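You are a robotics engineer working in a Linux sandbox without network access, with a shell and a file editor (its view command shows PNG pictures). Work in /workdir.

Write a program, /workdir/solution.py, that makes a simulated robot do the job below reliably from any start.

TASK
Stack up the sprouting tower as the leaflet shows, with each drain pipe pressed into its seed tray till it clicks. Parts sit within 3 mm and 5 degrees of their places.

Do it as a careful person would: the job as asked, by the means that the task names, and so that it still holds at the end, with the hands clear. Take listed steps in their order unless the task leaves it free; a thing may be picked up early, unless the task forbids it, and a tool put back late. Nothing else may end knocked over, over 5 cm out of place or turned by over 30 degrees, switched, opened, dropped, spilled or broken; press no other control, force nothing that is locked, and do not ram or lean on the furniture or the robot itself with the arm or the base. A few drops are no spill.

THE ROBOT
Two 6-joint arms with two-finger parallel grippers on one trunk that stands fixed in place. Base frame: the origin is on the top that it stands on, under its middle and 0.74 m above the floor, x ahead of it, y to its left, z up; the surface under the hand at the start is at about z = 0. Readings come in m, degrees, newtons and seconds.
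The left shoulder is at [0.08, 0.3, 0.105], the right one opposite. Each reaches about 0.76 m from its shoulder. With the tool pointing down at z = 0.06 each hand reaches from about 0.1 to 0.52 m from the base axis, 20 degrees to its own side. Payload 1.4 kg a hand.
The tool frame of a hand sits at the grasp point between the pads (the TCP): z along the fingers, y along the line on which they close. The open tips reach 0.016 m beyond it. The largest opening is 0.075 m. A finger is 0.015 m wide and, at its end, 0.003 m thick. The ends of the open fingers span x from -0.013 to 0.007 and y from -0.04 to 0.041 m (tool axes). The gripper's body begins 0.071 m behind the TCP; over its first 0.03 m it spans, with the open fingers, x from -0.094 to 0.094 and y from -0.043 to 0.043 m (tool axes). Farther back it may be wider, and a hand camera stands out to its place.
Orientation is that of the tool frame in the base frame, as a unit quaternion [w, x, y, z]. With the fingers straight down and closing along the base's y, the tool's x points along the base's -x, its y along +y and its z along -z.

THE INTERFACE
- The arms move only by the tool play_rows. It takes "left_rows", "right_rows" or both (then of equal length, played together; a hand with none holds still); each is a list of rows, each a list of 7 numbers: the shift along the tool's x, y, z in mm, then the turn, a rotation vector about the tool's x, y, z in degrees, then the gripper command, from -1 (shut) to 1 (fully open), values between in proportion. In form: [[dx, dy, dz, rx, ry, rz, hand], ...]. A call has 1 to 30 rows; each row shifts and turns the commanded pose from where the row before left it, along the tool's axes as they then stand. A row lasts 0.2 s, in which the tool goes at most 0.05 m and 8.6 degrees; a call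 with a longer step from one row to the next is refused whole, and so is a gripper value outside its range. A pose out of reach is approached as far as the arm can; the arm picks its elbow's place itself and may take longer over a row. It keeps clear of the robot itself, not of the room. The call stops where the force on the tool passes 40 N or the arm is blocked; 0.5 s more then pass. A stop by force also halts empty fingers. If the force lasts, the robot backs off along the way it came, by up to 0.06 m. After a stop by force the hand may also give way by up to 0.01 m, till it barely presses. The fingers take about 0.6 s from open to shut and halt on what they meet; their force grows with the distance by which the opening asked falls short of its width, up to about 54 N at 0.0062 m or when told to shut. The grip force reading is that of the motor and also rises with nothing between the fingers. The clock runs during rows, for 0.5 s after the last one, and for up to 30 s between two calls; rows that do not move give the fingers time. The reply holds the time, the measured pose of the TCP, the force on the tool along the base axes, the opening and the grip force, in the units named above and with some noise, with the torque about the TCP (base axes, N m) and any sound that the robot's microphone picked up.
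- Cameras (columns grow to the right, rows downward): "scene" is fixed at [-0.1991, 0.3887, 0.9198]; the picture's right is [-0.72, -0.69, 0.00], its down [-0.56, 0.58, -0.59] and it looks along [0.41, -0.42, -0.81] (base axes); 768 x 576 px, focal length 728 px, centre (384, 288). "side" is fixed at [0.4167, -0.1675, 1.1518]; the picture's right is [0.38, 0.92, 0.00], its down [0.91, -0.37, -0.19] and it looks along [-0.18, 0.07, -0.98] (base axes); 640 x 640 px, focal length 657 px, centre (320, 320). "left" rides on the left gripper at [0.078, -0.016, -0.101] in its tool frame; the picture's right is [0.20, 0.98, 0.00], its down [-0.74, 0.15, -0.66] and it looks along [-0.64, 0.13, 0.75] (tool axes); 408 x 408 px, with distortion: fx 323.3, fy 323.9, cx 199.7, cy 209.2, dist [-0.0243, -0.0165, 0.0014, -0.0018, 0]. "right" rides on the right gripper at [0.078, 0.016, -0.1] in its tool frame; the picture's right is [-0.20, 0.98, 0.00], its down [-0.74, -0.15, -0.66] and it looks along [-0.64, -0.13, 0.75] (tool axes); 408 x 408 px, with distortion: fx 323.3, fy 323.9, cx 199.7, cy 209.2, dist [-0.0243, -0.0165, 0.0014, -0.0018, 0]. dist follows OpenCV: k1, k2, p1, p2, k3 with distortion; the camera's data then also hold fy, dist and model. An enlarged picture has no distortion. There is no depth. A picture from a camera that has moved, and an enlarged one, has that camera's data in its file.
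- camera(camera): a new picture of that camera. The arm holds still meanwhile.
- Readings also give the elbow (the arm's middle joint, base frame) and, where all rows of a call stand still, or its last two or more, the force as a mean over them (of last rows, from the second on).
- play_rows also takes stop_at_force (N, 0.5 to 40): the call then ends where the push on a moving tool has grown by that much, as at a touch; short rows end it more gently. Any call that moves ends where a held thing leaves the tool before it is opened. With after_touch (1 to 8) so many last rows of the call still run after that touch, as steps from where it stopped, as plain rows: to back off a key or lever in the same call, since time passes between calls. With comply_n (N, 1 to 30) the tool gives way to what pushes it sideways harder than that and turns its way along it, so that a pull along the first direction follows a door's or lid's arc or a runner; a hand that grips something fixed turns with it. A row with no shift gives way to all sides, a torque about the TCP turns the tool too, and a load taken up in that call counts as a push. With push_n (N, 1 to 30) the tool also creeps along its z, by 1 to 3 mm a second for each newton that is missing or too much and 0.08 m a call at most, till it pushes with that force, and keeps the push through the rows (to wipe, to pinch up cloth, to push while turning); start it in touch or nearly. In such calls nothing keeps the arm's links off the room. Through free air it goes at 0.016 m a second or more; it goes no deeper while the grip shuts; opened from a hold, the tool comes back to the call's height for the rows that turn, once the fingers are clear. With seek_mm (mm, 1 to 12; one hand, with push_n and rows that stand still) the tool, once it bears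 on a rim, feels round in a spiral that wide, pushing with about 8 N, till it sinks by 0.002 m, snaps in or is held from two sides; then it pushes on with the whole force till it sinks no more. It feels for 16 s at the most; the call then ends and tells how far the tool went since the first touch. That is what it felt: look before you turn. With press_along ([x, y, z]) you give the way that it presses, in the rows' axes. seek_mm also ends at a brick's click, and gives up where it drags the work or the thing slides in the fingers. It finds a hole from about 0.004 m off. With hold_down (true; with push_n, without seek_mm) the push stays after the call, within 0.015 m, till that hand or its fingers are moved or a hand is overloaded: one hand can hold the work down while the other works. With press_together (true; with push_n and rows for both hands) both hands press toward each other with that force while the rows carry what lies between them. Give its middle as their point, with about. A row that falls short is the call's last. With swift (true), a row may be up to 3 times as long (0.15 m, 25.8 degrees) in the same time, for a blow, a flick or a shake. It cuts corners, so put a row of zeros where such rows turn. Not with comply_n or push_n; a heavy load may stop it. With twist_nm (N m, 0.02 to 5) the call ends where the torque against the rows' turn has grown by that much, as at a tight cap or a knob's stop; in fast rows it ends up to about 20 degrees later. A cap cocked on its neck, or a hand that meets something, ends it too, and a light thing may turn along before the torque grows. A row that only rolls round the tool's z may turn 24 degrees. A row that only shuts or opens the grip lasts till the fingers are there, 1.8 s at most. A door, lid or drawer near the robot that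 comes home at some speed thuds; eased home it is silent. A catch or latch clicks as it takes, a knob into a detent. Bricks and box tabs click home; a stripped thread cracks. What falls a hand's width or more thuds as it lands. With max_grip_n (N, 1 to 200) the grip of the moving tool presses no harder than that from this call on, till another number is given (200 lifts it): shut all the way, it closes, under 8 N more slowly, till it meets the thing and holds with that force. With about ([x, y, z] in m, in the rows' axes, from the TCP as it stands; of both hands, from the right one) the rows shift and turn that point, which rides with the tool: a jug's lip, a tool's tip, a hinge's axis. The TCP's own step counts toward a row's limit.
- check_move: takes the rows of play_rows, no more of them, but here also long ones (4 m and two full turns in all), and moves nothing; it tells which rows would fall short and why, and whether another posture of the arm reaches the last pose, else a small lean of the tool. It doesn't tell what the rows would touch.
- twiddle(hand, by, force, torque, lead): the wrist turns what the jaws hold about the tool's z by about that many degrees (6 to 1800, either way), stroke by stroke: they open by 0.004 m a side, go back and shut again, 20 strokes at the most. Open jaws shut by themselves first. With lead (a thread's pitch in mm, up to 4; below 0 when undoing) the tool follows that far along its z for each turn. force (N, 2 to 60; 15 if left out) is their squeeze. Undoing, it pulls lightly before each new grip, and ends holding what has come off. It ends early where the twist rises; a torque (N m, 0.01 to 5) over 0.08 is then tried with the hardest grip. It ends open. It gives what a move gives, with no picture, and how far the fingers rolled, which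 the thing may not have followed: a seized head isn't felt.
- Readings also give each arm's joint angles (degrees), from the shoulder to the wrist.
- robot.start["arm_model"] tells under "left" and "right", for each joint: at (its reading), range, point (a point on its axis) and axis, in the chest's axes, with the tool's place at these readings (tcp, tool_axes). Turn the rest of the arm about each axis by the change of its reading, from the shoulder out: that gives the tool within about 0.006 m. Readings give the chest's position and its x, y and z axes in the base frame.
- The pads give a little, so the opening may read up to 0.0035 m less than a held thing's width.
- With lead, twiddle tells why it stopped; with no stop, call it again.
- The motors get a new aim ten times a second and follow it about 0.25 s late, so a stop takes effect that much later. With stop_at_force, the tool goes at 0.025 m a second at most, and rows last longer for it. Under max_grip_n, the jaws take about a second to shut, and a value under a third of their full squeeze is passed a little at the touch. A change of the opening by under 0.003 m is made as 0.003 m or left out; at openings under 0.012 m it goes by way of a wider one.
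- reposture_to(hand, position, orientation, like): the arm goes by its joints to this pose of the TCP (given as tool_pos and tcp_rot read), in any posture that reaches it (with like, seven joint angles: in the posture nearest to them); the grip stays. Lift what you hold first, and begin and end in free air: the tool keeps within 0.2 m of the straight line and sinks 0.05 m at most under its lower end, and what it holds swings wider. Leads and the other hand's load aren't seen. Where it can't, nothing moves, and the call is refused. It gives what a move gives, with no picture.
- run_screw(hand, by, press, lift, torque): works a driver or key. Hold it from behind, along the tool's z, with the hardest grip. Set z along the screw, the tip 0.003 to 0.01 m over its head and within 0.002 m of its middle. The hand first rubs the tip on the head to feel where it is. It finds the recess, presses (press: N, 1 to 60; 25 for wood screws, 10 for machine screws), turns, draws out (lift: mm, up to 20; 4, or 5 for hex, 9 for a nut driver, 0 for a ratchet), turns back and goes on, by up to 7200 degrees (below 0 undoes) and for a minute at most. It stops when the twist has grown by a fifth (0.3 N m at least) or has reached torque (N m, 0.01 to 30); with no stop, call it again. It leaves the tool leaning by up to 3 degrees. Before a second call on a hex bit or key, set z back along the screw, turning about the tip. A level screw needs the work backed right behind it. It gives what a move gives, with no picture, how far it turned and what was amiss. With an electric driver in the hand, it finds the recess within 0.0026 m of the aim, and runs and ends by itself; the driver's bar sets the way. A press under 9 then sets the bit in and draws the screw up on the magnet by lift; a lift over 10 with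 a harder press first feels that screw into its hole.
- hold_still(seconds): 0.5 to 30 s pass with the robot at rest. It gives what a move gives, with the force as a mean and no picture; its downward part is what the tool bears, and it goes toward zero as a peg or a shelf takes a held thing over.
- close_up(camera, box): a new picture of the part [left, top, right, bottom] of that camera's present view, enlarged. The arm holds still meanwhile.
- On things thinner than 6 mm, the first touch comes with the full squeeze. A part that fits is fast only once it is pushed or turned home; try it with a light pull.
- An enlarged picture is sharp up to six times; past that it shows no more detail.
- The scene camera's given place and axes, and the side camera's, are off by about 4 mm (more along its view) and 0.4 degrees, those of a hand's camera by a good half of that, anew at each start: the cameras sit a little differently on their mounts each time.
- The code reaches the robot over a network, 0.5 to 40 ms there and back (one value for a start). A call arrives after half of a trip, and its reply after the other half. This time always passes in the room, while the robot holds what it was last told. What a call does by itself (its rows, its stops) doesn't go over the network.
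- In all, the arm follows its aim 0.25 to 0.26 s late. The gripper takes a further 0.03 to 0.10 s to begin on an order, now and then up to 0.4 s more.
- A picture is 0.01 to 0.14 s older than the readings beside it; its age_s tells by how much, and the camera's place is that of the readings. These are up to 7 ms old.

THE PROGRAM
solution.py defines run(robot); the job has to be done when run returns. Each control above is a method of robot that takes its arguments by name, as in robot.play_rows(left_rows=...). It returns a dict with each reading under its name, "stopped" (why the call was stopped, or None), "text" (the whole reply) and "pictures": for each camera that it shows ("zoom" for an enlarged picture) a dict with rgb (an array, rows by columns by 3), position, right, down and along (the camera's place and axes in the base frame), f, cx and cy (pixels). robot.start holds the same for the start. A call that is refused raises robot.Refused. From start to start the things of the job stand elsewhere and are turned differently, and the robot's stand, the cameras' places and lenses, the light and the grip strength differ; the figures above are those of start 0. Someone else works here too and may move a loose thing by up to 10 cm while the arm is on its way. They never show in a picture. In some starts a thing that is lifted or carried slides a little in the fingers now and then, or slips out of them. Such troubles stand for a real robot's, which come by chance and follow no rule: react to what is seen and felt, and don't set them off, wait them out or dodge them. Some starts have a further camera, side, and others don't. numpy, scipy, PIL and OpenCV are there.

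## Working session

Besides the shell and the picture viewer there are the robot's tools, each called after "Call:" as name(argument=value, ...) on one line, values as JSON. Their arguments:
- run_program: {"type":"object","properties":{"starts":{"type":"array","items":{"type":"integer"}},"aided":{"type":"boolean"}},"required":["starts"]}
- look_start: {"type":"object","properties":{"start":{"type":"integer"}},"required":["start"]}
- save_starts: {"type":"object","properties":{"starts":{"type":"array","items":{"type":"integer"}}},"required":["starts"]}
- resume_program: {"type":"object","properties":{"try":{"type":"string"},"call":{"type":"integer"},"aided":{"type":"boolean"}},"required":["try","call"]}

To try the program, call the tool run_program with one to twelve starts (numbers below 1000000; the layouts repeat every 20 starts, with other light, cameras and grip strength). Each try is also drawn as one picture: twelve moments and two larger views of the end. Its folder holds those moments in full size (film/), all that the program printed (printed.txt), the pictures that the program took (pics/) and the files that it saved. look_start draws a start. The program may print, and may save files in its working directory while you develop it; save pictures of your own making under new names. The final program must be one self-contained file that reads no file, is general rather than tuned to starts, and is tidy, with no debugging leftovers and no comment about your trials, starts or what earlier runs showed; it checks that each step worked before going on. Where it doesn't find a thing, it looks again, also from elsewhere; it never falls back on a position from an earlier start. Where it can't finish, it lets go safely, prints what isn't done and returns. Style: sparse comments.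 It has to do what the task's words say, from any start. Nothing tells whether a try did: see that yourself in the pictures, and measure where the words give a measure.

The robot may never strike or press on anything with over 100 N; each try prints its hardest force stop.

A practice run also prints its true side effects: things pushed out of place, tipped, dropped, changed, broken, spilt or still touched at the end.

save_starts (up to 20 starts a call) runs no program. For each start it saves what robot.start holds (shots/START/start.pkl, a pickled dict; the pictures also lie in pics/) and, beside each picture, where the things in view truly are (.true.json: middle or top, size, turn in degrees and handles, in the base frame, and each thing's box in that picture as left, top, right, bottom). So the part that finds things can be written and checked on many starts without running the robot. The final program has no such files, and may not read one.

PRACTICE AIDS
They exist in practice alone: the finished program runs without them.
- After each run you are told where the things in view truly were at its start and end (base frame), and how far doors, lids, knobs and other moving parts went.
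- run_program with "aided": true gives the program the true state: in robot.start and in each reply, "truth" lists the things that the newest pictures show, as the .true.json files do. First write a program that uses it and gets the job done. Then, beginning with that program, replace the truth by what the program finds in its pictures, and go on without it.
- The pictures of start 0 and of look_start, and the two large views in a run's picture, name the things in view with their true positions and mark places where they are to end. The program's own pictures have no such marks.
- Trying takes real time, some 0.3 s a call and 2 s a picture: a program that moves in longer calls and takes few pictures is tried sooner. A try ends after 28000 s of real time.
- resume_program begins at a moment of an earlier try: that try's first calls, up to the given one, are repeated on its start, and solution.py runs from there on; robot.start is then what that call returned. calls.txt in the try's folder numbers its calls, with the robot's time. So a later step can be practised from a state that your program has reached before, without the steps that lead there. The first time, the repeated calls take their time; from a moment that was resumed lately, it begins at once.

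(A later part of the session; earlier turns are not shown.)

```bash
cd /workdir && cat src/g_room.py src/e_find.py
```

```text
# ---------------------------------------------------------------- the map of the room

COUNT = {BASIN: 1, TRAY: 3, PIPE: 3, MESH: 3, BELL: 3, LID: 1}
TABLE = box((-1, 2), (-2, 2), (-0.2, 0))
CLUTTER = box((0.1, 0.7), (-0.8, 0.8), (0, 0.06))
MAST = [bar([0, 0, 0], [0, 0, 0.06], 0.048), bar([-0.01, 0, 0.1], [-0.15, 0, 0.8], 0.033)]
BOARD = box((-BOARD_HALF, BOARD_HALF), (-BOARD_HALF, BOARD_HALF), (0, BOARD_TOP))
SOCKET = Shape("socket", "dark", [(5.3, 0), (9, 0), (9, 9), (5.3, 9)])
SOCKET_PLACES = [(-0.045, y, BOARD_TOP) for y in (-0.028, -0.072, -0.116)]
STAND = Convex(np.vstack([LEAFLET_FACE, LEAFLET_FACE[[0, 3]] + [0.2, 0, 0]]))
BEHIND_STAND = box((0.22, 0.5), (-1.2, 1.2), (0, 1))
TABLE_END = -0.63  # the table reaches at least this far to the right, and a wall may stand where it ends
BESIDE_BOARD = box((-0.5, 0.5), (0.33, 0.9), (0, 0.1))


def carrying(a, b):
    """The least motion that takes the body a to where b is."""
    R = turn_onto(a.axis, b.axis)
    return pose(R, b.origin - R @ a.origin)


class Room:
    """Where things are, as the first camera that saw them has it."""

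    def __init__(self):
        self.loose, self.tower = [], []
        self.plates, self.table_end = {}, TABLE_END
        self.supports, self.fixtures, self.screens = [TABLE], [], []

    def find_furniture(self, view, offset):
        free = open_mask(view, view.hiders)
        for name, face, colour, low, high in (("leaflet", LEAFLET_FACE, "white", (0.35, -0.35), (0.68, 0.1)),
                                              ("tray board", BOARD_FACE, "dark", (0.2, -0.08), (0.5, 0.3)),
                                              ("mesh board", BOARD_FACE, "dark", (0.2, -0.58), (0.5, -0.2))):
            if self.plates.get(name, (None, 0))[1] < 0.3:
                T, quality = find_plate(view, face, colour, free, np.array(low), np.array(high))
                if quality > self.plates.get(name, (None, 0.2 if colour == "white" else 0.1))[1]:
                    self.plates[name] = (shifted(T, -offset * [1, 1, 0]), quality)
        places = {name: T for name, (T, _) in self.plates.items()}
        self.supports = [TABLE] + [BOARD.moved(T) for name, T in places.items() if name != "leaflet"]
        self.table_end = min(self.table_end, table_end(view, free))
        self.fixtures, self.screens = MAST + [box((-1, 1), (-2, self.table_end), (0, 1))], list(MAST)
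        if "leaflet" in places:
            self.screens.append(STAND.moved(places["leaflet"], 0.006))
            self.fixtures += [STAND.moved(places["leaflet"], 0.003), BEHIND_STAND.moved(places["leaflet"])]
        if "tray board" in places:
            self.fixtures += [body_at(SOCKET, apply(places["tray board"], p)) for p in SOCKET_PLACES]
            self.fixtures.append(BESIDE_BOARD.moved(places["tray board"]))

    def parts(self, shape):
        return [b for b in self.loose if b.shape is shape]

    def missing(self):
        return [shape for shape, n in COUNT.items() if sum(b.shape is shape for b in self.loose + self.tower) < n]

    def base(self):
        return [b for b in self.tower if b.shape in (BASIN, TRAY)][-1]

    def tiers(self, base):
        """The trays and the basin from the top down, given where the topmost of them is seen."""
        return [b.moved(carrying(self.base(), base)) for b in self.tower[::-1] if b.shape in (BASIN, TRAY)]

    def contents(self, base):
        """What lies in the topmost tray, given where that is seen."""
        return [b.moved(carrying(self.base(), base)) for b in self.tower[self.tower.index(self.base()) + 1:]]

    def outline(self, base):
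        """The tower's trays as one solid, and its basin, given where the topmost of them is seen."""
        *trays, basin = self.tiers(base)
        return [Body(STACKS[len(trays) - 1], base.T), basin] if trays else [basin]

    def grounded(self, body, eye):
        """The body, slid along the line of sight till it rests on the table or a board."""
        ray = (body.middle - eye) / (eye[2] - body.middle[2])
        rings, supports = apply(body.T, body.shape.rings()), Obstacles([TABLE] if body.shape is BASIN else self.supports)
        for drop in np.arange(-0.02, 0.02, 0.0005):
            if supports.clearance(np.c_[rings + ray * drop, np.zeros(len(rings))], 0.001) < 0.0003:
                return body.moved(translation(ray * drop))
        return body

    def recognise(self, eye, view, group, spot, others):
        """Take a closer look at a patch of colour; gives the part that it is, if any."""
        close = eye.look(hull(body_at(group[0], spot, UP, group[0].middle[2]), 0.014), view.hiders)
        options = []
        for shape in group:
            point = close.on_level(close.project(spot), 0.005 + eye.offset[2] + shape.middle[2])
            body = identify(close, shape, point, others, 0.006)
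            if body.score > 0.5 and body.seen > 60:
                colour = {TRAY: 0.25, LID: -0.25}.get(shape, 0) * greenness(close, body)
                options.append((body.score + colour, body))
        if options:
            rank, body = max(options, key=lambda o: o[0])
            if rank > 0.55 and share_seen(close, body) > 0.4:
                return body

    def view(self, eye, hiders):
        return eye.look(None, hiders + [s.moved(translation(eye.offset)) for s in self.screens])

    def in_view(self, eye, view, parts, share):
        """Those of the parts that this view shows: each with its body there and what stands round it."""
        placed = {b: b.moved(translation(eye.offset)) for b in self.loose + self.tower}
        for part in parts:
            others = [body for b, body in placed.items() if b is not part and not b.shape.small]
            if share_seen(view, placed[part], others) > share:
                yield part, placed[part], others

    def register(self, eye, view, near=None):
        """Learn a camera's offset from the parts that it sees; with `near`, from those round that point."""
        offsets = []
        parts = [b for b in self.loose + self.tower[:len(self.tower) == 1] if near is not None or not b.shape.small]
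        parts.sort(key=lambda b: 0 if near is None else np.linalg.norm(b.middle - near))
        for part, body, others in self.in_view(eye, view, parts, 0.55):
            if part.shape.small:
                middle = nearest_patch(view, body, 0.25)
            else:
                seen = fit(body, [view], np.diag([0.012, 0.012, 0.004]), 4, others)
                middle = seen.middle if seen.score > 0.5 else None
            if middle is not None:
                offsets.append((middle - part.middle) * [1, 1, 0])
            if len(offsets) == 5:
                break
        if offsets:
            offsets = np.array(offsets)
            votes = np.exp(-0.5 * (cdist(offsets, offsets) / 0.008) ** 2)
            best = np.argmax(votes.sum(1) - 20 * np.linalg.norm(offsets - eye.offset, axis=1))
            eye.offset = np.clip(votes[best] @ offsets / votes[best].sum(), -0.035, 0.035)

    def forget_moved(self, eye, view):
        for part, body, others in list(self.in_view(eye, view, self.loose + self.tower[:len(self.tower) == 1], 0.65)):
            if part.shape.small:
                inside = silhouette(view, body) > 0
                there = colour_mask(view, part.shape.colour)[inside].mean() > 0.35
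            else:
                seen = fit(body, [view], 0.004, 3, others)
                there = seen.score > 0.4 and np.linalg.norm(seen.middle - body.middle) < 0.012
            if not there:
                (self.loose if part in self.loose else self.tower).remove(part)

    def search(self, eye, view, wanted, slack=0.0):
        """Add the wanted kinds of part that this view shows and the map lacks. The view may be off by `slack`."""
        shift = translation(eye.offset)
        for group in ((TRAY, LID), (MESH, BASIN), (BELL,), (PIPE,)):
            if not set(group) & set(wanted) & set(self.missing()):
                continue
            known = [b.moved(shift) for b in self.loose + self.tower]
            free = open_mask(view, view.hiders, -0.004 if group[0].colour == "white" else 0.02)
            for spot in colour_spots(view, group[0], free, known):
                guess = body_at(group[0], spot, UP, group[0].middle[2])
                if set(group) & set(self.missing()) and not any(b.shape in group and self.overlap(guess, b, slack) for b in known):
                    body = self.recognise(eye, view, group, spot, [b for b in known if not b.shape.small])
                    if body is not None and body.shape in self.missing() and not any(self.overlap(body, b, slack) for b in known):
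                        known.append(body)
                        self.enter(self.grounded(body.moved(inv(shift)), view.eye - eye.offset))

    def enter(self, body):
        if body.shape is BASIN:
            self.tower = [body_at(BASIN, body.origin * [1, 1, 0])]
        else:
            self.loose.append(body)

    @staticmethod
    def overlap(a, b, slack=0.0):
        near = 0.011 + slack * (a.shape is b.shape) if a.shape.small or b.shape.small else 0.06
        return np.linalg.norm(a.middle - b.middle) < near


# ---------------------------------------------------------------- finding things

AREA = np.array([[0.06, -0.70], [0.64, 0.46]])
BOARD_HALF, BOARD_TOP = 0.135, 0.008
BOARD_FACE = np.array([(a * BOARD_HALF, b * BOARD_HALF, BOARD_TOP) for a, b in ((-1, -1), (1, -1), (1, 1), (-1, 1))])
LEAFLET_FACE = np.array([(0, -0.21, 0), (0.153, -0.21, 0.265), (0.153, 0.21, 0.265), (0, 0.21, 0)])
LYING_TILT = {PIPE: 98.0, BELL: 90.0}


def wood_mask(view):
    r, g, b = np.moveaxis(view.rgb, 2, 0)
    return (r > g) & (g > b) & (b > 0.25 * r) & (b < 0.75 * r) & (g > 0.6 * r) & (g < 0.9 * r)


def colour_mask(view, colour):
    if colour == "dark":
        return colour_match(view.rgb, "white") * (1 - colour_mask(view, "white"))
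    mask = colour_match(view.rgb, colour)
    if colour == "white":
        wood = wood_mask(view)
        blue = view.rgb[..., 2]
        level = np.median(blue[wood]) if wood.mean() > 0.03 else np.percentile(blue, 35)
        mask = mask * ramp(blue, 1.35 * level, 1.6 * level)
    return mask.astype(np.float32)


def open_mask(view, hiders, z=0.02):
    """Where the picture shows the level z with nothing in the way."""
    w, h = (view.size // 6).astype(int)
    uv = (np.dstack(np.meshgrid(np.arange(w), np.arange(h))).reshape(-1, 2) + 0.5) * view.size / [w, h]
    points = view.on_level(uv, z)
    free = view.ray(uv)[:, 2] < -0.15
    for hider in hiders:
        if free.any():
            free[free] = hider.first_hit(view.eye, points[free]) > 1
    return cv2.resize(free.reshape(h, w).astype(np.float32), tuple(view.size.astype(int)))


def silhouette(view, body):
    mask = np.zeros(view.rgb.shape[:2], np.uint8)
    t = np.linspace(0, 2 * np.pi, 24, endpoint=False)
    shape = body.shape
    for pair in np.stack([shape.a, shape.b], 1)[shape.normal[:, 0] > 0.01]:
        uv = view.project(apply(body.T, np.vstack([np.c_[r * np.cos(t), r * np.sin(t), 0 * t + z] for r, z in pair])))
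        cv2.fillConvexPoly(mask, cv2.convexHull(np.clip(uv, -5000, 5000).astype(np.int32)), 1)
    return mask


def colour_spots(view, shape, free, known, z=None):
    """Places where the picture has a patch of the shape's colour and size that no known body accounts for."""
    mask = colour_mask(view, shape.colour)
    for body in known:
        mask[cv2.dilate(silhouette(view, body), np.ones((5, 5))) > 0] = 0
    cell, z = max(shape.radius / 8, 0.002), BOARD_TOP + shape.middle[2] if z is None else z
    x, y = np.meshgrid(*(np.arange(a, b, cell) for a, b in AREA.T))
    points = np.dstack([x, y, 0 * x + z])
    uv = view.project(points)
    seen = (view.sample(uv, free) * view.inside(uv) * (view.depth(points) > 0.03)).astype(np.float32)
    blur = 0.4 * cell * view.f / max(view.eye[2], 0.1)
    cover = view.sample(uv, cv2.GaussianBlur(mask, (0, 0), blur)) * seen
    n = int(2.4 * shape.extent / cell) + 1
    r = np.hypot(*np.mgrid[-n:n + 1, -n:n + 1]) * cell

    def share(region):
        kernel = np.float32(region / region.sum())
        weight = cv2.filter2D(seen, -1, kernel, borderType=cv2.BORDER_CONSTANT)
        return cv2.filter2D(cover, -1, kernel, borderType=cv2.BORDER_CONSTANT) / np.maximum(weight, 0.55)

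    gap = 1.25 if shape.radius > 0.03 else 1.7
    score = share(r < 0.95 * shape.radius) - 0.8 * share((r > gap * shape.extent) & (r < (gap + 0.35) * shape.extent))
    size = int(shape.radius / cell) | 1
    peak = (score >= cv2.dilate(score, np.ones((size, size)))) & (score > (0.15 if shape is MESH else 0.3))
    return list(points[peak][np.argsort(-score[peak])][:8])


def nearest_patch(view, body, least=0.1):
    """Where a small body would be if it were the patch of its colour next to where it is expected."""
    scale = view.f / view.depth(body.middle)
    r = body.shape.radius * scale
    mask = colour_mask(view, body.shape.colour)
    score = cv2.GaussianBlur(mask, (0, 0), 0.6 * r) - cv2.GaussianBlur(mask, (0, 0), 2 * r)
    v, u = np.indices(mask.shape)
    at = view.project(body.middle)
    score *= np.exp(-0.5 * (np.hypot(u - at[0], v - at[1]) / (0.018 * scale)) ** 2)
    _, best, _, uv = cv2.minMaxLoc(score)
    if best > least:
        return view.eye + view.ray(uv) * view.depth(body.middle)


def resting_axes(shape):
    lying = [rot(UP, a) @ rot([0, 1, 0], LYING_TILT[shape]) @ UP for a in range(0, 360, 15)] if shape in LYING_TILT else []
    return [UP, -UP] + lying if shape is not BASIN else [UP]


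def identify(view, shape, point, others=(), depth_doubt=0.004):
    """The pose in which a shape that rests near this point fits the picture best."""
    guesses = [body_at(shape, point, axis, shape.middle[2]) for axis in resting_axes(shape)]
    ray = unit(point - view.eye)
    if shape not in LYING_TILT:
        fits = [fit(g, [view], np.diag([0.013, 0.013, depth_doubt]), 6, others) for g in guesses]
        return max((fit(f, [view], 0.002, 3, others) for f in fits), key=lambda f: f.support * (1 if f.axis[2] > 0 else 0.75))
    mask, free = colour_mask(view, shape.colour), open_mask(view, list(others) + view.hiders, point[2])
    scale = view.f / view.depth(point)
    shrink = min(1.0, 1500 / scale)
    pad = int(0.04 * scale * shrink)
    signed = cv2.copyMakeBorder(cv2.resize((2 * mask - 1) * free, None, fx=shrink, fy=shrink, interpolation=cv2.INTER_AREA),
                                pad, pad, pad, pad, cv2.BORDER_CONSTANT)
    ranked, reach = [], int(0.008 * scale * shrink)
    for guess in guesses:
        outline = cv2.resize(silhouette(view, guess).astype(np.float32), None, fx=shrink, fy=shrink, interpolation=cv2.INTER_AREA)
        x, y, w, h = cv2.boundingRect((outline > 0).astype(np.uint8))
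        if w:
            window = signed[y + pad - reach:y + pad + h + reach, x + pad - reach:x + pad + w + reach]
            _, overlap, _, at = cv2.minMaxLoc(cv2.matchTemplate(window, outline[y:y + h, x:x + w], cv2.TM_CCORR))
            moved = view.on_level(view.project(point) + (np.array(at) - reach) / shrink, point[2])
            ranked.append((overlap, guess.moved(pose(np.eye(3), moved - point))))
    ranked = [guess for _, guess in sorted(ranked, key=lambda r: -r[0])]
    chosen = []
    for guess in ranked:
        if len(chosen) < 5 and all(angle(guess.axis, c.axis) > 25 for c in chosen):
            chosen.append(guess)
    doubt = 0.0015 * np.eye(3) + depth_doubt * np.outer(ray, ray)
    fits = [fit(guess, [view], doubt, 9, others) for guess in chosen] + [fit(g, [view], 0.005, 3, others) for g in guesses[:2]]
    return max(fits, key=lambda f: f.score * min(1, f.seen / 80))


def greenness(view, body):
    """Above zero for the trays' yellowish green, below zero for the lid's."""
    r, g, b = view.rgb[(silhouette(view, body) > 0) & (colour_match(view.rgb, "green") > 0.9)].T
    return float(np.clip((np.median((r - b) / g) - 0.08) / 0.06, -1, 1)) if len(g) else 0.0


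def share_seen(view, body, others=()):
    points = apply(body.T, body.shape.rings(10))
    free = view.inside(view.project(points)) & (view.depth(points) > 0.03)
    for hider in [*view.hiders, *others]:
        if free.any():
            free[free] = hider.first_hit(view.eye, points[free]) > 1
    return free.mean()


def find_plate(view, corners, colour, free, low, high):
    """Where a flat four-cornered face of that colour stands: its pose on the table, and how well it fits."""
    mask = cv2.GaussianBlur(colour_mask(view, colour), (0, 0), 1.5)
    rest = wood_mask(view).astype(np.float32) if colour == "dark" else 1 - mask
    rim = np.vstack([np.linspace(a, b, 24)[1:-1] for a, b in zip(corners, np.roll(corners, -1, 0))])
    inward = np.repeat([unit(d) for d in np.roll(corners, -2, 0) - np.roll(corners, -1, 0)], 22, 0)
    best = (low + high) / 2
    for span, step, turns, band in (((high - low) / 2, 0.008, (-10, -5, 0, 5, 10), 0.009), ((0.009, 0.009), 0.0015, range(-4, 5), 0.004)):
        x, y = np.meshgrid(*(c + np.arange(-s, s + 1e-6, step) for c, s in zip(best, span)))
        places, options = np.c_[x.ravel(), y.ravel(), 0 * x.ravel()], []
        for yaw in np.add(turns, best[2] if len(best) > 2 else 0):
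            inner, outer = (view.project(places[:, None] + (rim + s * band * inward) @ rot(UP, yaw).T) for s in (1, -1))
            score = view.sample(inner, mask) * view.sample(outer, rest) * view.sample(inner, free) * view.inside(inner) * view.inside(outer)
            k = score.mean(1).argmax()
            options.append((score[k].mean(), *places[k, :2], yaw))
        quality, *best = max(options)
    return pose(rot(UP, best[2]), [best[0], best[1], 0]), quality


def table_end(view, free):
    """How far to the right the picture shows the table's wood."""
    y, x = np.meshgrid(np.arange(-0.45, -0.95, -0.005), np.arange(0.0, 0.62, 0.01), indexing="ij")
    uv = view.project(np.dstack([x, y, 0 * x]))
    seen, rgb = (view.sample(uv, free) > 0.9) & view.inside(uv), view.sample(uv) + 1
    warmth = 1 - rgb[..., 2] / rgb[..., 0]
    usual = np.median((1 - view.rgb[..., 2] / (view.rgb[..., 0] + 1))[wood_mask(view)])
    wood = (seen & (warmth > max(0.8 * usual, 0.33))).sum(1)
    return y[(wood > 4) & (wood > 0.4 * seen.sum(1)), 0].min(initial=0)


def fingertip(view):
    """The end of the finger that rises from the foot of an enlarged picture, if it stands out clearly."""
    red = cv2.GaussianBlur(view.rgb[..., 0], (0, 0), 1.2)
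    h, w = red.shape
    behind = np.percentile(red[:h // 3, w // 4:-w // 4], 3)
    labels = cv2.connectedComponents((red < 0.72 * behind).astype(np.uint8))[1]
    finger = labels == 1 + np.bincount(labels[-h // 8:, w // 4:-w // 4].ravel(), minlength=2)[1:].argmax()
    rows, mm = np.flatnonzero(finger.any(1)), view.f / 138
    if not len(rows) or not h / 4 < rows[0] < 0.7 * h:
        return None
    band = finger[rows[0] + int(mm):rows[0] + int(2 * mm)]
    if 3.7 < band.sum(1).mean() / mm < 4.8:
        return np.array([np.nonzero(band)[1].mean() + 0.5, rows[0]])
```

```bash
cd /workdir && cat src/d_arm.py src/f_plan.py
```

```text
# ---------------------------------------------------------------- one arm

OPEN = 0.075
STICTION = np.array([0.3, 0.7, 1.0, 0.9, 0.7, 0.8])
SAG = np.array([0.0, 1.2, 2.0, 1.0, 0.0, 0.0])  # how much more it may take to raise a joint at long reach
JITTER = np.array([0.12, 0.18, 0.18, 0.12, 0.1, 0.1])
LAG = np.array([0.0, 0.0, 0.0, 0.44, 0.44, 0.44])
JOINT_SETS = [[j for j in range(6) if k >> j & 1] for k in range(1, 64)]


class Setback(Exception):
    """A step went wrong in a way that a fresh look and another try may put right."""


def between(A, B, s):
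    turn = from_rotvec(rotvec(A[:3, :3].T @ B[:3, :3]) * s)
    return pose(A[:3, :3] @ turn, A[:3, 3] + (B[:3, 3] - A[:3, 3]) * s)


def shifted(T, d):
    return pose(T[:3, :3], T[:3, 3] + d)


def swung(side, T, point, shift):
    """The pose T, shifted, and tipped about a point of the tool by as much as leaves the elbow as it was."""
    q, goal = inverse(side, T)[0], shifted(T, shift)
    pivot, most = apply(goal, point), 300 * np.linalg.norm(shift)

    def tipped(deg):
        R = rot(heading(q[0] + 90), deg)
        return pose(R, pivot - R @ pivot) @ goal

    a, b = (inverse(side, tipped(deg))[0][2] - q[2] for deg in (0, 1))
    return tipped(np.clip(a / (a - b or 1), -most, most))


def steps_between(A, B, shift, turn):
    return max(np.linalg.norm(B[:3, 3] - A[:3, 3]) / shift, np.linalg.norm(rotvec(A[:3, :3].T @ B[:3, :3])) / turn)


def line(A, B, shift=0.012, turn=3.0):
    n = max(1, math.ceil(steps_between(A, B, shift, turn)))
    return [between(A, B, (i + 1) / n) for i in range(n)]


def camera_pose(picture):
    axes = np.array([picture["right"], picture["down"], picture["along"]], float).T
    return pose(Rotation.from_matrix(axes).as_matrix(), picture["position"])


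class Link:
    """The line to the robot. An arm at rest creeps a little, so every reply is read for both arms."""

    def __init__(self, robot):
        self.robot, self.start, self.arms = robot, robot.start, []

    def call(self, control, **arguments):
        try:
            reply = getattr(self.robot, control)(**arguments)
        except self.robot.Refused as refusal:
            raise Setback(f"{control} was refused: {refusal}")
        if control != "close_up":
            for arm in self.arms:
                arm.read(reply)
        return reply


class Camera:
    """offset is how far things appear in it from where the room's map has them."""

    def __init__(self, link, name):
        picture = link.start["pictures"][name]
        self.link, self.name, self.offset = link, name, np.zeros(3)
        self.lens = {k: picture[k] for k in ("f", "cx", "cy", "rgb")}
        self.T = camera_pose(picture)

    def picture(self, points):
        """A picture of the part of the view that shows these points, or of all of it."""
        view = View(self.lens, self.T)
        low, high = np.zeros(2), view.size
        if points is not None:
            uv = view.project(points)
            half = np.clip(((uv.max(0) - uv.min(0)) / view.size).max() / 2, 1 / 12, 1 / 2) * view.size
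            middle = np.clip((uv.max(0) + uv.min(0)) / 2, half, view.size - half)
            low, high = middle - half, middle + half
        return self.link.call("close_up", camera=self.name, box=[int(round(v)) for v in (*low, *high)])["pictures"]["zoom"]

    def look(self, points=None, hiders=()):
        return View(self.picture(points), self.T, hiders)


class Arm:
    """Moves one arm in spite of its joints' friction: each joint is aimed past its goal by what it takes to slip.

    held is the part in the fingers, in the tool's frame, and goes counts the tries made with it;
    exit is the shift that takes the hand out of a tight place.
    """

    def __init__(self, link, side):
        self.link, self.side = link, side
        self.camera, self.clicked = Camera(link, side), False
        self.read(link.start)
        link.arms.append(self)
        self.aim, self.grip = self.T, 1.0
        self.mount = inv(self.T) @ self.camera.T
        self.slip = np.array([-STICTION, STICTION])
        self.offset, self.tower_offset, self.blind = np.zeros(3), None, 0.005
        self.hold = self.held = self.exit = None
        self.goes = 0

    def read(self, reply):
        w, x, y, z = reply[self.side + "_tcp_rot"]
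        self.T = pose(Rotation.from_quat([x, y, z, w]).as_matrix(), reply[self.side + "_tool_pos"])
        a, s = reply[self.side + "_joint angles"], 1 if self.side == "right" else -1
        self.q = np.array([s * a[0], a[1], a[3], a[4], s * (90 - a[5]), -s * a[6]], float)
        self.opening = reply[self.side + "_grip_width"]
        self.clicked |= any(sound in str(reply.get("heard")) for sound in ("snap", "click"))

    def sync(self):
        """Make the aim known again, by setting it to where the tool is."""
        x, y, z, w = map(float, Rotation.from_matrix(self.T[:3, :3]).as_quat())
        self.aim = self.T
        with contextlib.suppress(Setback):
            self.link.call("reposture_to", hand=self.side, position=self.T[:3, 3].tolist(), orientation=[w, x, y, z])

    def play(self, aims, grips=None, **options):
        rows, poses, last = [], [], self.aim
        for i, aim in enumerate(aims):
            for T in line(last, aim, 0.048, 8.3):
                step, last = inv(last) @ T, T
                rows.append([*map(float, step[:3, 3] * 1e3), *map(float, rotvec(step[:3, :3])),
                             self.grip if grips is None else float(grips[i])])
                poses.append(T)
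        self.grip = rows[-1][6]
        size = math.ceil(len(rows) / math.ceil(len(rows) / 30))
        for i in range(0, len(rows), size):
            reply = self.link.call("play_rows", **{self.side + "_rows": rows[i:i + size]}, **options)
            self.aim = poses[i:i + size][-1]
            if reply["stopped"] or "out of reach" in reply["text"]:
                self.sync()
                raise Setback(f"the {self.side} arm stopped: {reply['stopped'] or 'out of reach'}")

    def lead(self):
        return inverse(self.side, self.aim)[0] - self.q

    def follow(self, path, rest=1):
        """Go through a list of joint angles, one for each row; each joint is on the point of slipping before it moves."""
        path, lead, aims = np.array([self.q, *path]), np.clip(self.lead(), *self.slip), []
        for k, q in enumerate(path):
            ahead = path[k:] - path[max(k - 1, 0)]
            coming = ahead[(np.abs(ahead) > 0.08).argmax(0), range(6)]
            lead = np.where(coming > 0.08, self.slip[1], np.where(coming < -0.08, self.slip[0], lead))
            lag = LAG * (path[min(k + 1, len(path) - 1)] - q)
            aims.append(forward(self.side, np.clip(q + lead + lag, Q_LOW, Q_HIGH))[0])
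        self.play(aims + aims[-1:] * rest)

    def sweep(self, corners):
        path = []
        for a, b in zip(corners, corners[1:]):
            n = int(np.abs((b - a) * [1, 1, 0.9, 0.8, 0.7, 0.6]).max() / 3.5) + 2
            path += [a + (b - a) * (1 - math.cos(math.pi * (k + 1) / n)) / 2 for k in range(n)]
        self.follow(path, 2)

    def glide(self, goal, shift=0.012, free=True):
        before, path = self.q, [inverse(self.side, T)[0] for T in line(self.T, goal, shift, shift * 250)]
        self.follow(path, 2)
        if free and np.abs(path[-1] - self.q).max() < 0.6:
            self.learn(before, 0.4)

    def learn(self, before, least):
        lead = self.lead()
        for j in np.flatnonzero(np.abs(self.q - before) > least):
            way = int(self.q[j] > before[j])
            usual = (2 * way - 1) * STICTION[j]
            self.slip[way, j] = np.clip((self.slip[way, j] + lead[j]) / 2, usual - 0.6 - SAG[j] / 2, usual + 0.6)

    def nudge(self, e, J):
        """A small step against the error e, by the joints that will do it most surely; J is their effect on it."""
        before, lead, options = self.q, self.lead(), []
        for js in JOINT_SETS:
            change = np.zeros(6)
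            change[js] = np.linalg.solve(J[:, js].T @ J[:, js] + 0.05 * np.eye(len(js)), J[:, js].T @ e)
            way = np.sign(change)
            slack = np.maximum(way * (np.where(way > 0, self.slip[1], self.slip[0]) - lead) - 1.3 * JITTER, 0) * np.abs(way)
            noise = (J ** 2).sum(0) * (JITTER * np.where(slack > 0.1, 1, 0.6)) ** 2
            options.append((((e - J @ change) ** 2).sum() + 0.5 * noise[js].sum() + 0.05 * change @ change, js, way * slack + 0.75 * change))
        lead = np.clip(lead + min(options, key=lambda o: o[0])[2], self.slip[0] - 1.2 - SAG, self.slip[1] + 1.2)
        self.play([forward(self.side, np.clip(before + lead, Q_LOW, Q_HIGH))[0]])
        self.learn(before, 0.15)

    def error(self, goal, point):
        return np.r_[apply(goal, point) - apply(self.T, point), rotvec(goal[:3, :3] @ self.T[:3, :3].T)]

    def settle(self, goal, point, tolerance, turn, tries=9):
        """Bring a point of the tool to its place at the goal."""
        W = np.eye(6) / turn
        W[:3, :3] = gauge(tolerance)
        for _ in range(tries):
            e = W @ self.error(goal, point)
            if max(np.linalg.norm(e[:3]), np.linalg.norm(e[3:])) < 1:
                return
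            self.nudge(e, W @ jacobian(self.side, self.q, apply(self.T, point)))

    def creep(self, place, way, point, tolerance, turn):
        """Take a point of the tool to a place, along a line that runs that way; False if something holds it up.

        The elbow stays still, for it would set off with a jerk.
        """
        start, shift = self.T, place - apply(self.T, point)
        for left in np.linspace(shift @ way, 0, max(math.ceil(shift @ way / 0.0023), 1) + 1)[1:]:
            goal = swung(self.side, start, point, shift - way * left)
            self.settle(goal, point, tolerance, turn, 4 if left else 6)
            if self.error(goal, point)[:3] @ way > 0.0025:
                return False
        return True

    def relax(self):
        """Take the strain off the joints, so that they stay where they are."""
        self.play(line(self.aim, forward(self.side, np.clip(self.q + self.slip.mean(0), Q_LOW, Q_HIGH))[0], 0.02, 6.0))

    def set_opening(self, opening, **options):
        self.grip = float(np.clip(2 * opening / OPEN - 1, -1, 1))
        self.play([self.aim], **options)

    def look(self, points=None, hiders=()):
        self.camera.T = self.T @ self.mount
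        picture = self.camera.picture(points)
        return View(picture, self.T @ self.mount, [*hand_solids(self.T, self.opening, self.blind), *hiders])


def hull(body, margin):
    """Points round a body, for framing it in a picture."""
    a = np.linspace(0, 2 * np.pi, 12, endpoint=False)
    r, s = body.shape.radius + margin, body.shape
    return apply(body.T, [(r * math.cos(t), r * math.sin(t), z) for t in a for z in (s.low - margin, s.high + margin)])


# ---------------------------------------------------------------- planning

JOINT_WEIGHT = np.array([1.0, 1.0, 0.8, 0.5, 0.4, 0.3])
TRAVEL_ROOM = 0.02


@functools.lru_cache(maxsize=None)
def hand_points(side, opening_mm):
    """Balls that cover a hand, in its tool frame. They swell with the distance from the tips, as the doubt does."""
    balls = []
    for z in (16, 13, 9, 4, -2, -10, -18, -26, -34, -46, -60):
        x0, x1, y0, y1 = (np.interp(-z, -FINGER[:, 0], FINGER[:, k]) for k in range(1, 5))
        xs = np.linspace(x0, x1, min(7, 2 + int((x1 - x0) / 6)))
        balls += [(x, s * (opening_mm / 2 + y), z, 0) for x in xs for y in (y0, y1) for s in (1, -1)]
    balls += [(x, y, z, 0) for x in np.linspace(-95, 8, 6) for y in np.linspace(-52, 52, 5) for z in (-66, -95)]
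    balls += [(-44, 0, z, 40) for z in (-110, -140, -170, -200)]
    y = -16 if side == "left" else 16
    balls += [(x, y * x / 87, -112, 9) for x in (10, 25, 40, 55, 70)] + [(87, y, -108, 19)]
    balls = np.array(balls, float) * 1e-3
    balls[:, 3] += 0.05 * np.maximum(np.linalg.norm(balls[:, :3] - [0, 0, 0.016], axis=1) - 0.02, 0)
    return balls


def arm_points(side, q, opening, held=None):
    T, joints = forward(side, q)
    balls = hand_points(side, round(opening * 1e3))
    if held is not None:
        rings = apply(held.T, held.shape.rings(24 if held.extent > 0.03 else 8))
        balls = np.vstack([balls, np.c_[rings, np.zeros(len(rings))]])
    links = np.vstack([np.linspace(joints[2], joints[3], 6), np.linspace(joints[3], joints[4], 3), joints[5]])
    return np.vstack([np.c_[apply(T, balls[:, :3]), balls[:, 3]], np.c_[links, np.full(10, 0.055)]])


class Obstacles:
    def __init__(self, solids):
        self.solids = list(solids)
        self.middles = np.array([s.middle for s in self.solids]).reshape(-1, 3)
        self.extents = np.array([s.extent for s in self.solids])

    def clearance(self, balls, enough):
        near = cdist(self.middles, balls[:, :3]) - self.extents[:, None] - balls[:, 3] < enough
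        for k in np.flatnonzero(near.any(1)):
            enough = min(enough, (self.solids[k].distance(balls[near[k], :3]) - balls[near[k], 3]).min())
        return enough

    def hide(self, eye, point):
        """How much of what lies round a point the large things hide from an eye."""
        points = point + np.array([(0, 0, 0), (1, 0, 0), (0, 1, 0), (-1, 0, 0), (0, -1, 0)]) * 0.008
        hidden = np.zeros(len(points), bool)
        for solid in self.solids:
            if solid.extent > 0.03 and solid.distance(point[None])[0] > 0.005:
                hidden |= solid.first_hit(eye, points) < 1
        return hidden.mean()


def own_clearance(side, q, balls):
    """How far a hand keeps from its own arm's foot and upper arm."""
    _, joints = forward(side, q)
    links = np.vstack([np.linspace(arm_base(side), joints[0], 3), np.linspace(joints[0], joints[1], 7)])
    return (cdist(links, balls[:-10, :3]) - balls[:-10, 3]).min() - 0.05


def find_path(side, start, goal, opening, held, obstacles):
    """Corners of a path between two postures that keeps clear, or None."""
    def room(q):
        balls = arm_points(side, q, opening, held)
        return min(obstacles.clearance(balls, TRAVEL_ROOM), own_clearance(side, q, balls))

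    ends = [(forward(side, q)[0][:3, 3], room(q) - 0.002) for q in (start, goal)]
    if ends[1][1] < 0:
        return None

    def clear(q):
        p = forward(side, q)[0][:3, 3]
        return room(q) >= min([TRAVEL_ROOM] + [r + 0.25 * max(np.linalg.norm(p - e) - 0.01, 0) for e, r in ends])

    def passable(a, b):
        n = int(np.abs((b - a) * JOINT_WEIGHT).max() / 1.5) + 1
        return all(clear(a + (b - a) * k / n) for k in sorted(range(1, n), key=lambda k: -(k & -k)))

    rng, nodes, known = np.random.default_rng(1), [start, goal], {}
    for spread in (0, 0.4, 0.8, 1.3):
        for _ in range(120 if spread else 0):
            q = start + (goal - start) * np.clip(rng.uniform(-0.3, 1.3), 0, 1)
            q = np.clip(q + spread * rng.normal([0, -8, -8, 0, 0, 0], [10, 14, 16, 14, 8, 12]), Q_LOW + 4, Q_HIGH - 4)
            if np.abs(inverse(side, forward(side, q)[0])[0] - q).max() < 0.1 and q[2] > 38 and clear(q):
                nodes.append(q)
        cost = cdist(nodes * JOINT_WEIGHT, nodes * JOINT_WEIGHT) + 8.0
        for _ in range(60):
            for (a, b), ok in known.items():
                cost[a, b] = cost[b, a] = cost[a, b] if ok else np.inf
            before = dijkstra(cost, indices=1, return_predecessors=True)[1]
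            if before[0] < 0:
                break
            route = [0]
            while route[-1] != 1:
                route.append(before[route[-1]])
            for a, b in zip(route, route[1:]):
                if (a, b) not in known:
                    known[a, b] = passable(nodes[a], nodes[b])
                if not known[a, b]:
                    break
            else:
                return [nodes[k] for k in route]


def within_reach(side, T, margin=4.0):
    """This pose, or the one leaning outward from it by as little as lets the arm get there."""
    across = heading(bearing(T[:3, 3] - arm_base(side)) - 90)
    for lean in range(0, 46, 3):
        leaning = pose(rot(across, lean) @ T[:3, :3], T[:3, 3])
        if inverse(side, leaning)[1] > margin:
            return leaning


def finger_chord(direction, depth):
    """The two ends of the line across a finger's face, that far behind its foremost point in a direction (mm)."""
    edge = np.vstack([FINGER[:, [1, 3, 0]], FINGER[::-1, [2, 3, 0]]]) * [1, 0, 1]
    level = edge @ direction - (FINGER[0, 0] * direction[2] + max(FINGER[0, 1:3] * direction[0])) + depth
    ends = [a + (b - a) * s / (s - t) for a, b, s, t in zip(edge, np.roll(edge, -1, 0), level, np.roll(level, -1)) if (s > 0) != (t > 0)]
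    return np.array(ends[:2])


class Hold:
    """A way to take a part: `body` is where it lies in the tool's frame.

    Held so, a part can be put on its seat ("place"), be handed to the other arm ("pass"), or only be moved ("shift").
    """

    def __init__(self, body, width, play, use, cost):
        self.body, self.use, self.cost = body, use, cost
        self.width, self.opening = width * 1e-3, (width + play) * 1e-3


def slanted(slant):
    """The axes of a part that lies in the fingers' plane, so many degrees from pointing at the wrist."""
    return rot([0, 1, 0], 180 + slant)


def end_hold(shape, slant, tips, level, width, play, cost=0.0, aside=0.0):
    """From one end, with the tips at the height `tips` and the axis through the middle of the pads `level` behind them."""
    R, way = slanted(slant), 1 if abs(slant) < 90 else -1
    origin = finger_chord(-way * R[:, 2], level).mean(0) + [0, aside, 0] - R[:, 2] * (tips + way * level)
    return Hold(Body(shape, pose(R, origin * 1e-3)), width, play, "place" if way > 0 else "pass", cost)


def side_hold(shape, slant, edge, depth, width, play, cost=0.0):
    """From the side, with the tips `depth` past the axis and the fingers reaching up to the height `edge`."""
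    R = slanted(slant)
    ends = finger_chord(R[:, 0] * np.sign(R[2, 0]), depth)
    origin = ends[(ends @ R[:, 2]).argmax()] - R[:, 2] * edge
    return Hold(Body(shape, pose(R, origin * 1e-3)), width, play, "pass", cost)


def skew_hold(shape, slant, skew, height, depth, cost):
    """From the side at any height, and askew to the fingers, which turn the part straight as they shut."""
    R = slanted(slant)
    inward = R[:, 0] * np.sign(R[2, 0])
    R = rot(inward, skew) @ R
    T = pose(R, (finger_chord(inward, depth).mean(0) - R[:, 2] * height) * 1e-3)
    skin = [heading(a) * r + UP * z for r, z in np.linspace(shape.a, shape.b, 10).reshape(-1, 2) for a in range(0, 360, 30)]
    x, y, z = apply(T, skin).T * 1e3
    y = y[(z < FINGER[0, 0] + 1) & (x < FINGER[0, 2] + 1) & (x > np.interp(-z, -FINGER[:, 0], FINGER[:, 1]) - 1)]
    return Hold(Body(shape, translation([0, -(y.min() + y.max()) / 2e3, 0]) @ T), np.ptp(y), 7, "shift", cost)


def shift_holds(shape, heights, depth):
    slants = [s * a for a in (45, 60, 75, 90, 105, 120, 135) for s in (1, -1)]
    across = [skew_hold(shape, a, skew, height, depth, k + abs(skew) / 10)
              for k, height in enumerate(heights) for a in slants for skew in (0, 15, -15, 30, -30)]
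    lengthwise = [skew_hold(shape, -90, s * 90 + skew, shape.high * 500, depth - 0.5, 1 + abs(skew) / 5) for s in (1, -1) for skew in (0, 14, -14)]
    return across + lengthwise


HOLDS = {
    TRAY: [end_hold(TRAY, a, 29, 16, 3, 19, abs(a - 15) / 25, s * 56.5) for a in (-15, 0, 10, 20, 30, 38, 46) for s in (1, -1)],
    MESH: [end_hold(MESH, a, 7, 7, 34, 14, abs(a - 10) / 15) for a in (-10, 0, 10, 18, 26, 34)],
    LID: [end_hold(LID, a, 16.5, 8, 24, 16, abs(a - 10) / 15) for a in (-10, 0, 10, 18, 26, 34, 42)],
    BELL: [end_hold(BELL, a, 13, 5, 26, 9, abs(a - 12) / 20) for a in (0, 10, 18, 26, 34, 42)]
    + [end_hold(BELL, 180 + a, 10.5, 5, 26, 9) for a in (0, 15, 30)]
    + [side_hold(BELL, a, 11, 8, 26, 9) for a in (-105, -90, -75, 90, 105, 120)] + shift_holds(BELL, (12,), 6),
    PIPE: [end_hold(PIPE, a, tips, 6, 12, 10, abs(a - 11) / 6 + (tips - 11.5) / 2) for a in (5, 11, 17, 24) for tips in (11.5, 13.5, 15)]
    + [end_hold(PIPE, 180 + a, 6, 3, 9.6, 9) for a in (0, 12, 24)]
    + [side_hold(PIPE, a, 10.5, 4.5, 16, 7, abs(a + 92) / 25 if a < 0 else 2) for a in (-115, -102, -92, -82, -70, 110, 122, 133)]
    + shift_holds(PIPE, (11, 20, 5), 3.8),
}


def way_out(body):
    """The direction in which a resting part is lifted."""
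    return body.axis * np.sign(body.axis[2]) if abs(body.axis[2]) > 0.9 else UP


def best_pose(side, held, body, way, lifts, opening, things, supports, step=10, least=3.0, eye=None):
    """The best tool pose for having `held` (in the tool's frame) where `body` is, coming in along `way`.

    The tool must get there, and to the first of the `lifts` before it, with no change of lean and with `least` degrees
    left to each joint. An eye on the tool must see the body on the way. Gives (cost, pose).
    """
    y = np.cross(UP, body.axis) if abs(body.axis[2]) < 0.9 else np.cross(body.axis, [1.0, 0, 0])
    level = pose(np.c_[unit(np.cross(y, body.axis)), unit(y), body.axis], body.origin)
    cheapest, back = (np.inf, None), inv(held.T)
    for spin in range(0, 360, step):
        T = level @ pose(rot(UP, spin), 0) @ back
        q, margin = inverse(side, T)
        if margin > least:
            margin = min(margin, inverse(side, shifted(T, way * lifts[0]))[1])
        cost = 12 / max(margin, 1) + max(6 - margin, 0) + (q[4] / 45) ** 2 + (q[5] / 120) ** 2
        if margin < least or abs(q[4]) > 75 or cost >= cheapest[0]:
            continue
        balls = arm_points(side, q, opening)
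        if supports.clearance(balls, 0.002) < 0.0012 or own_clearance(side, q, balls) < 0.005:
            continue
        room = 0.008
        for lift in (0, *lifts):
            room = things.clearance(balls + [*way * lift, 0], room)
        if room > 0.0005 and (eye is None or things.hide(apply(T, eye) + way * 0.02, body.middle) < 0.3):
            cost += 3 * (1 - room / 0.008) ** 2 + (0 if eye is None else 8 * things.hide(apply(T, eye), body.middle))
            cheapest = min(cheapest, (cost, T), key=lambda b: b[0])
    return cheapest
```

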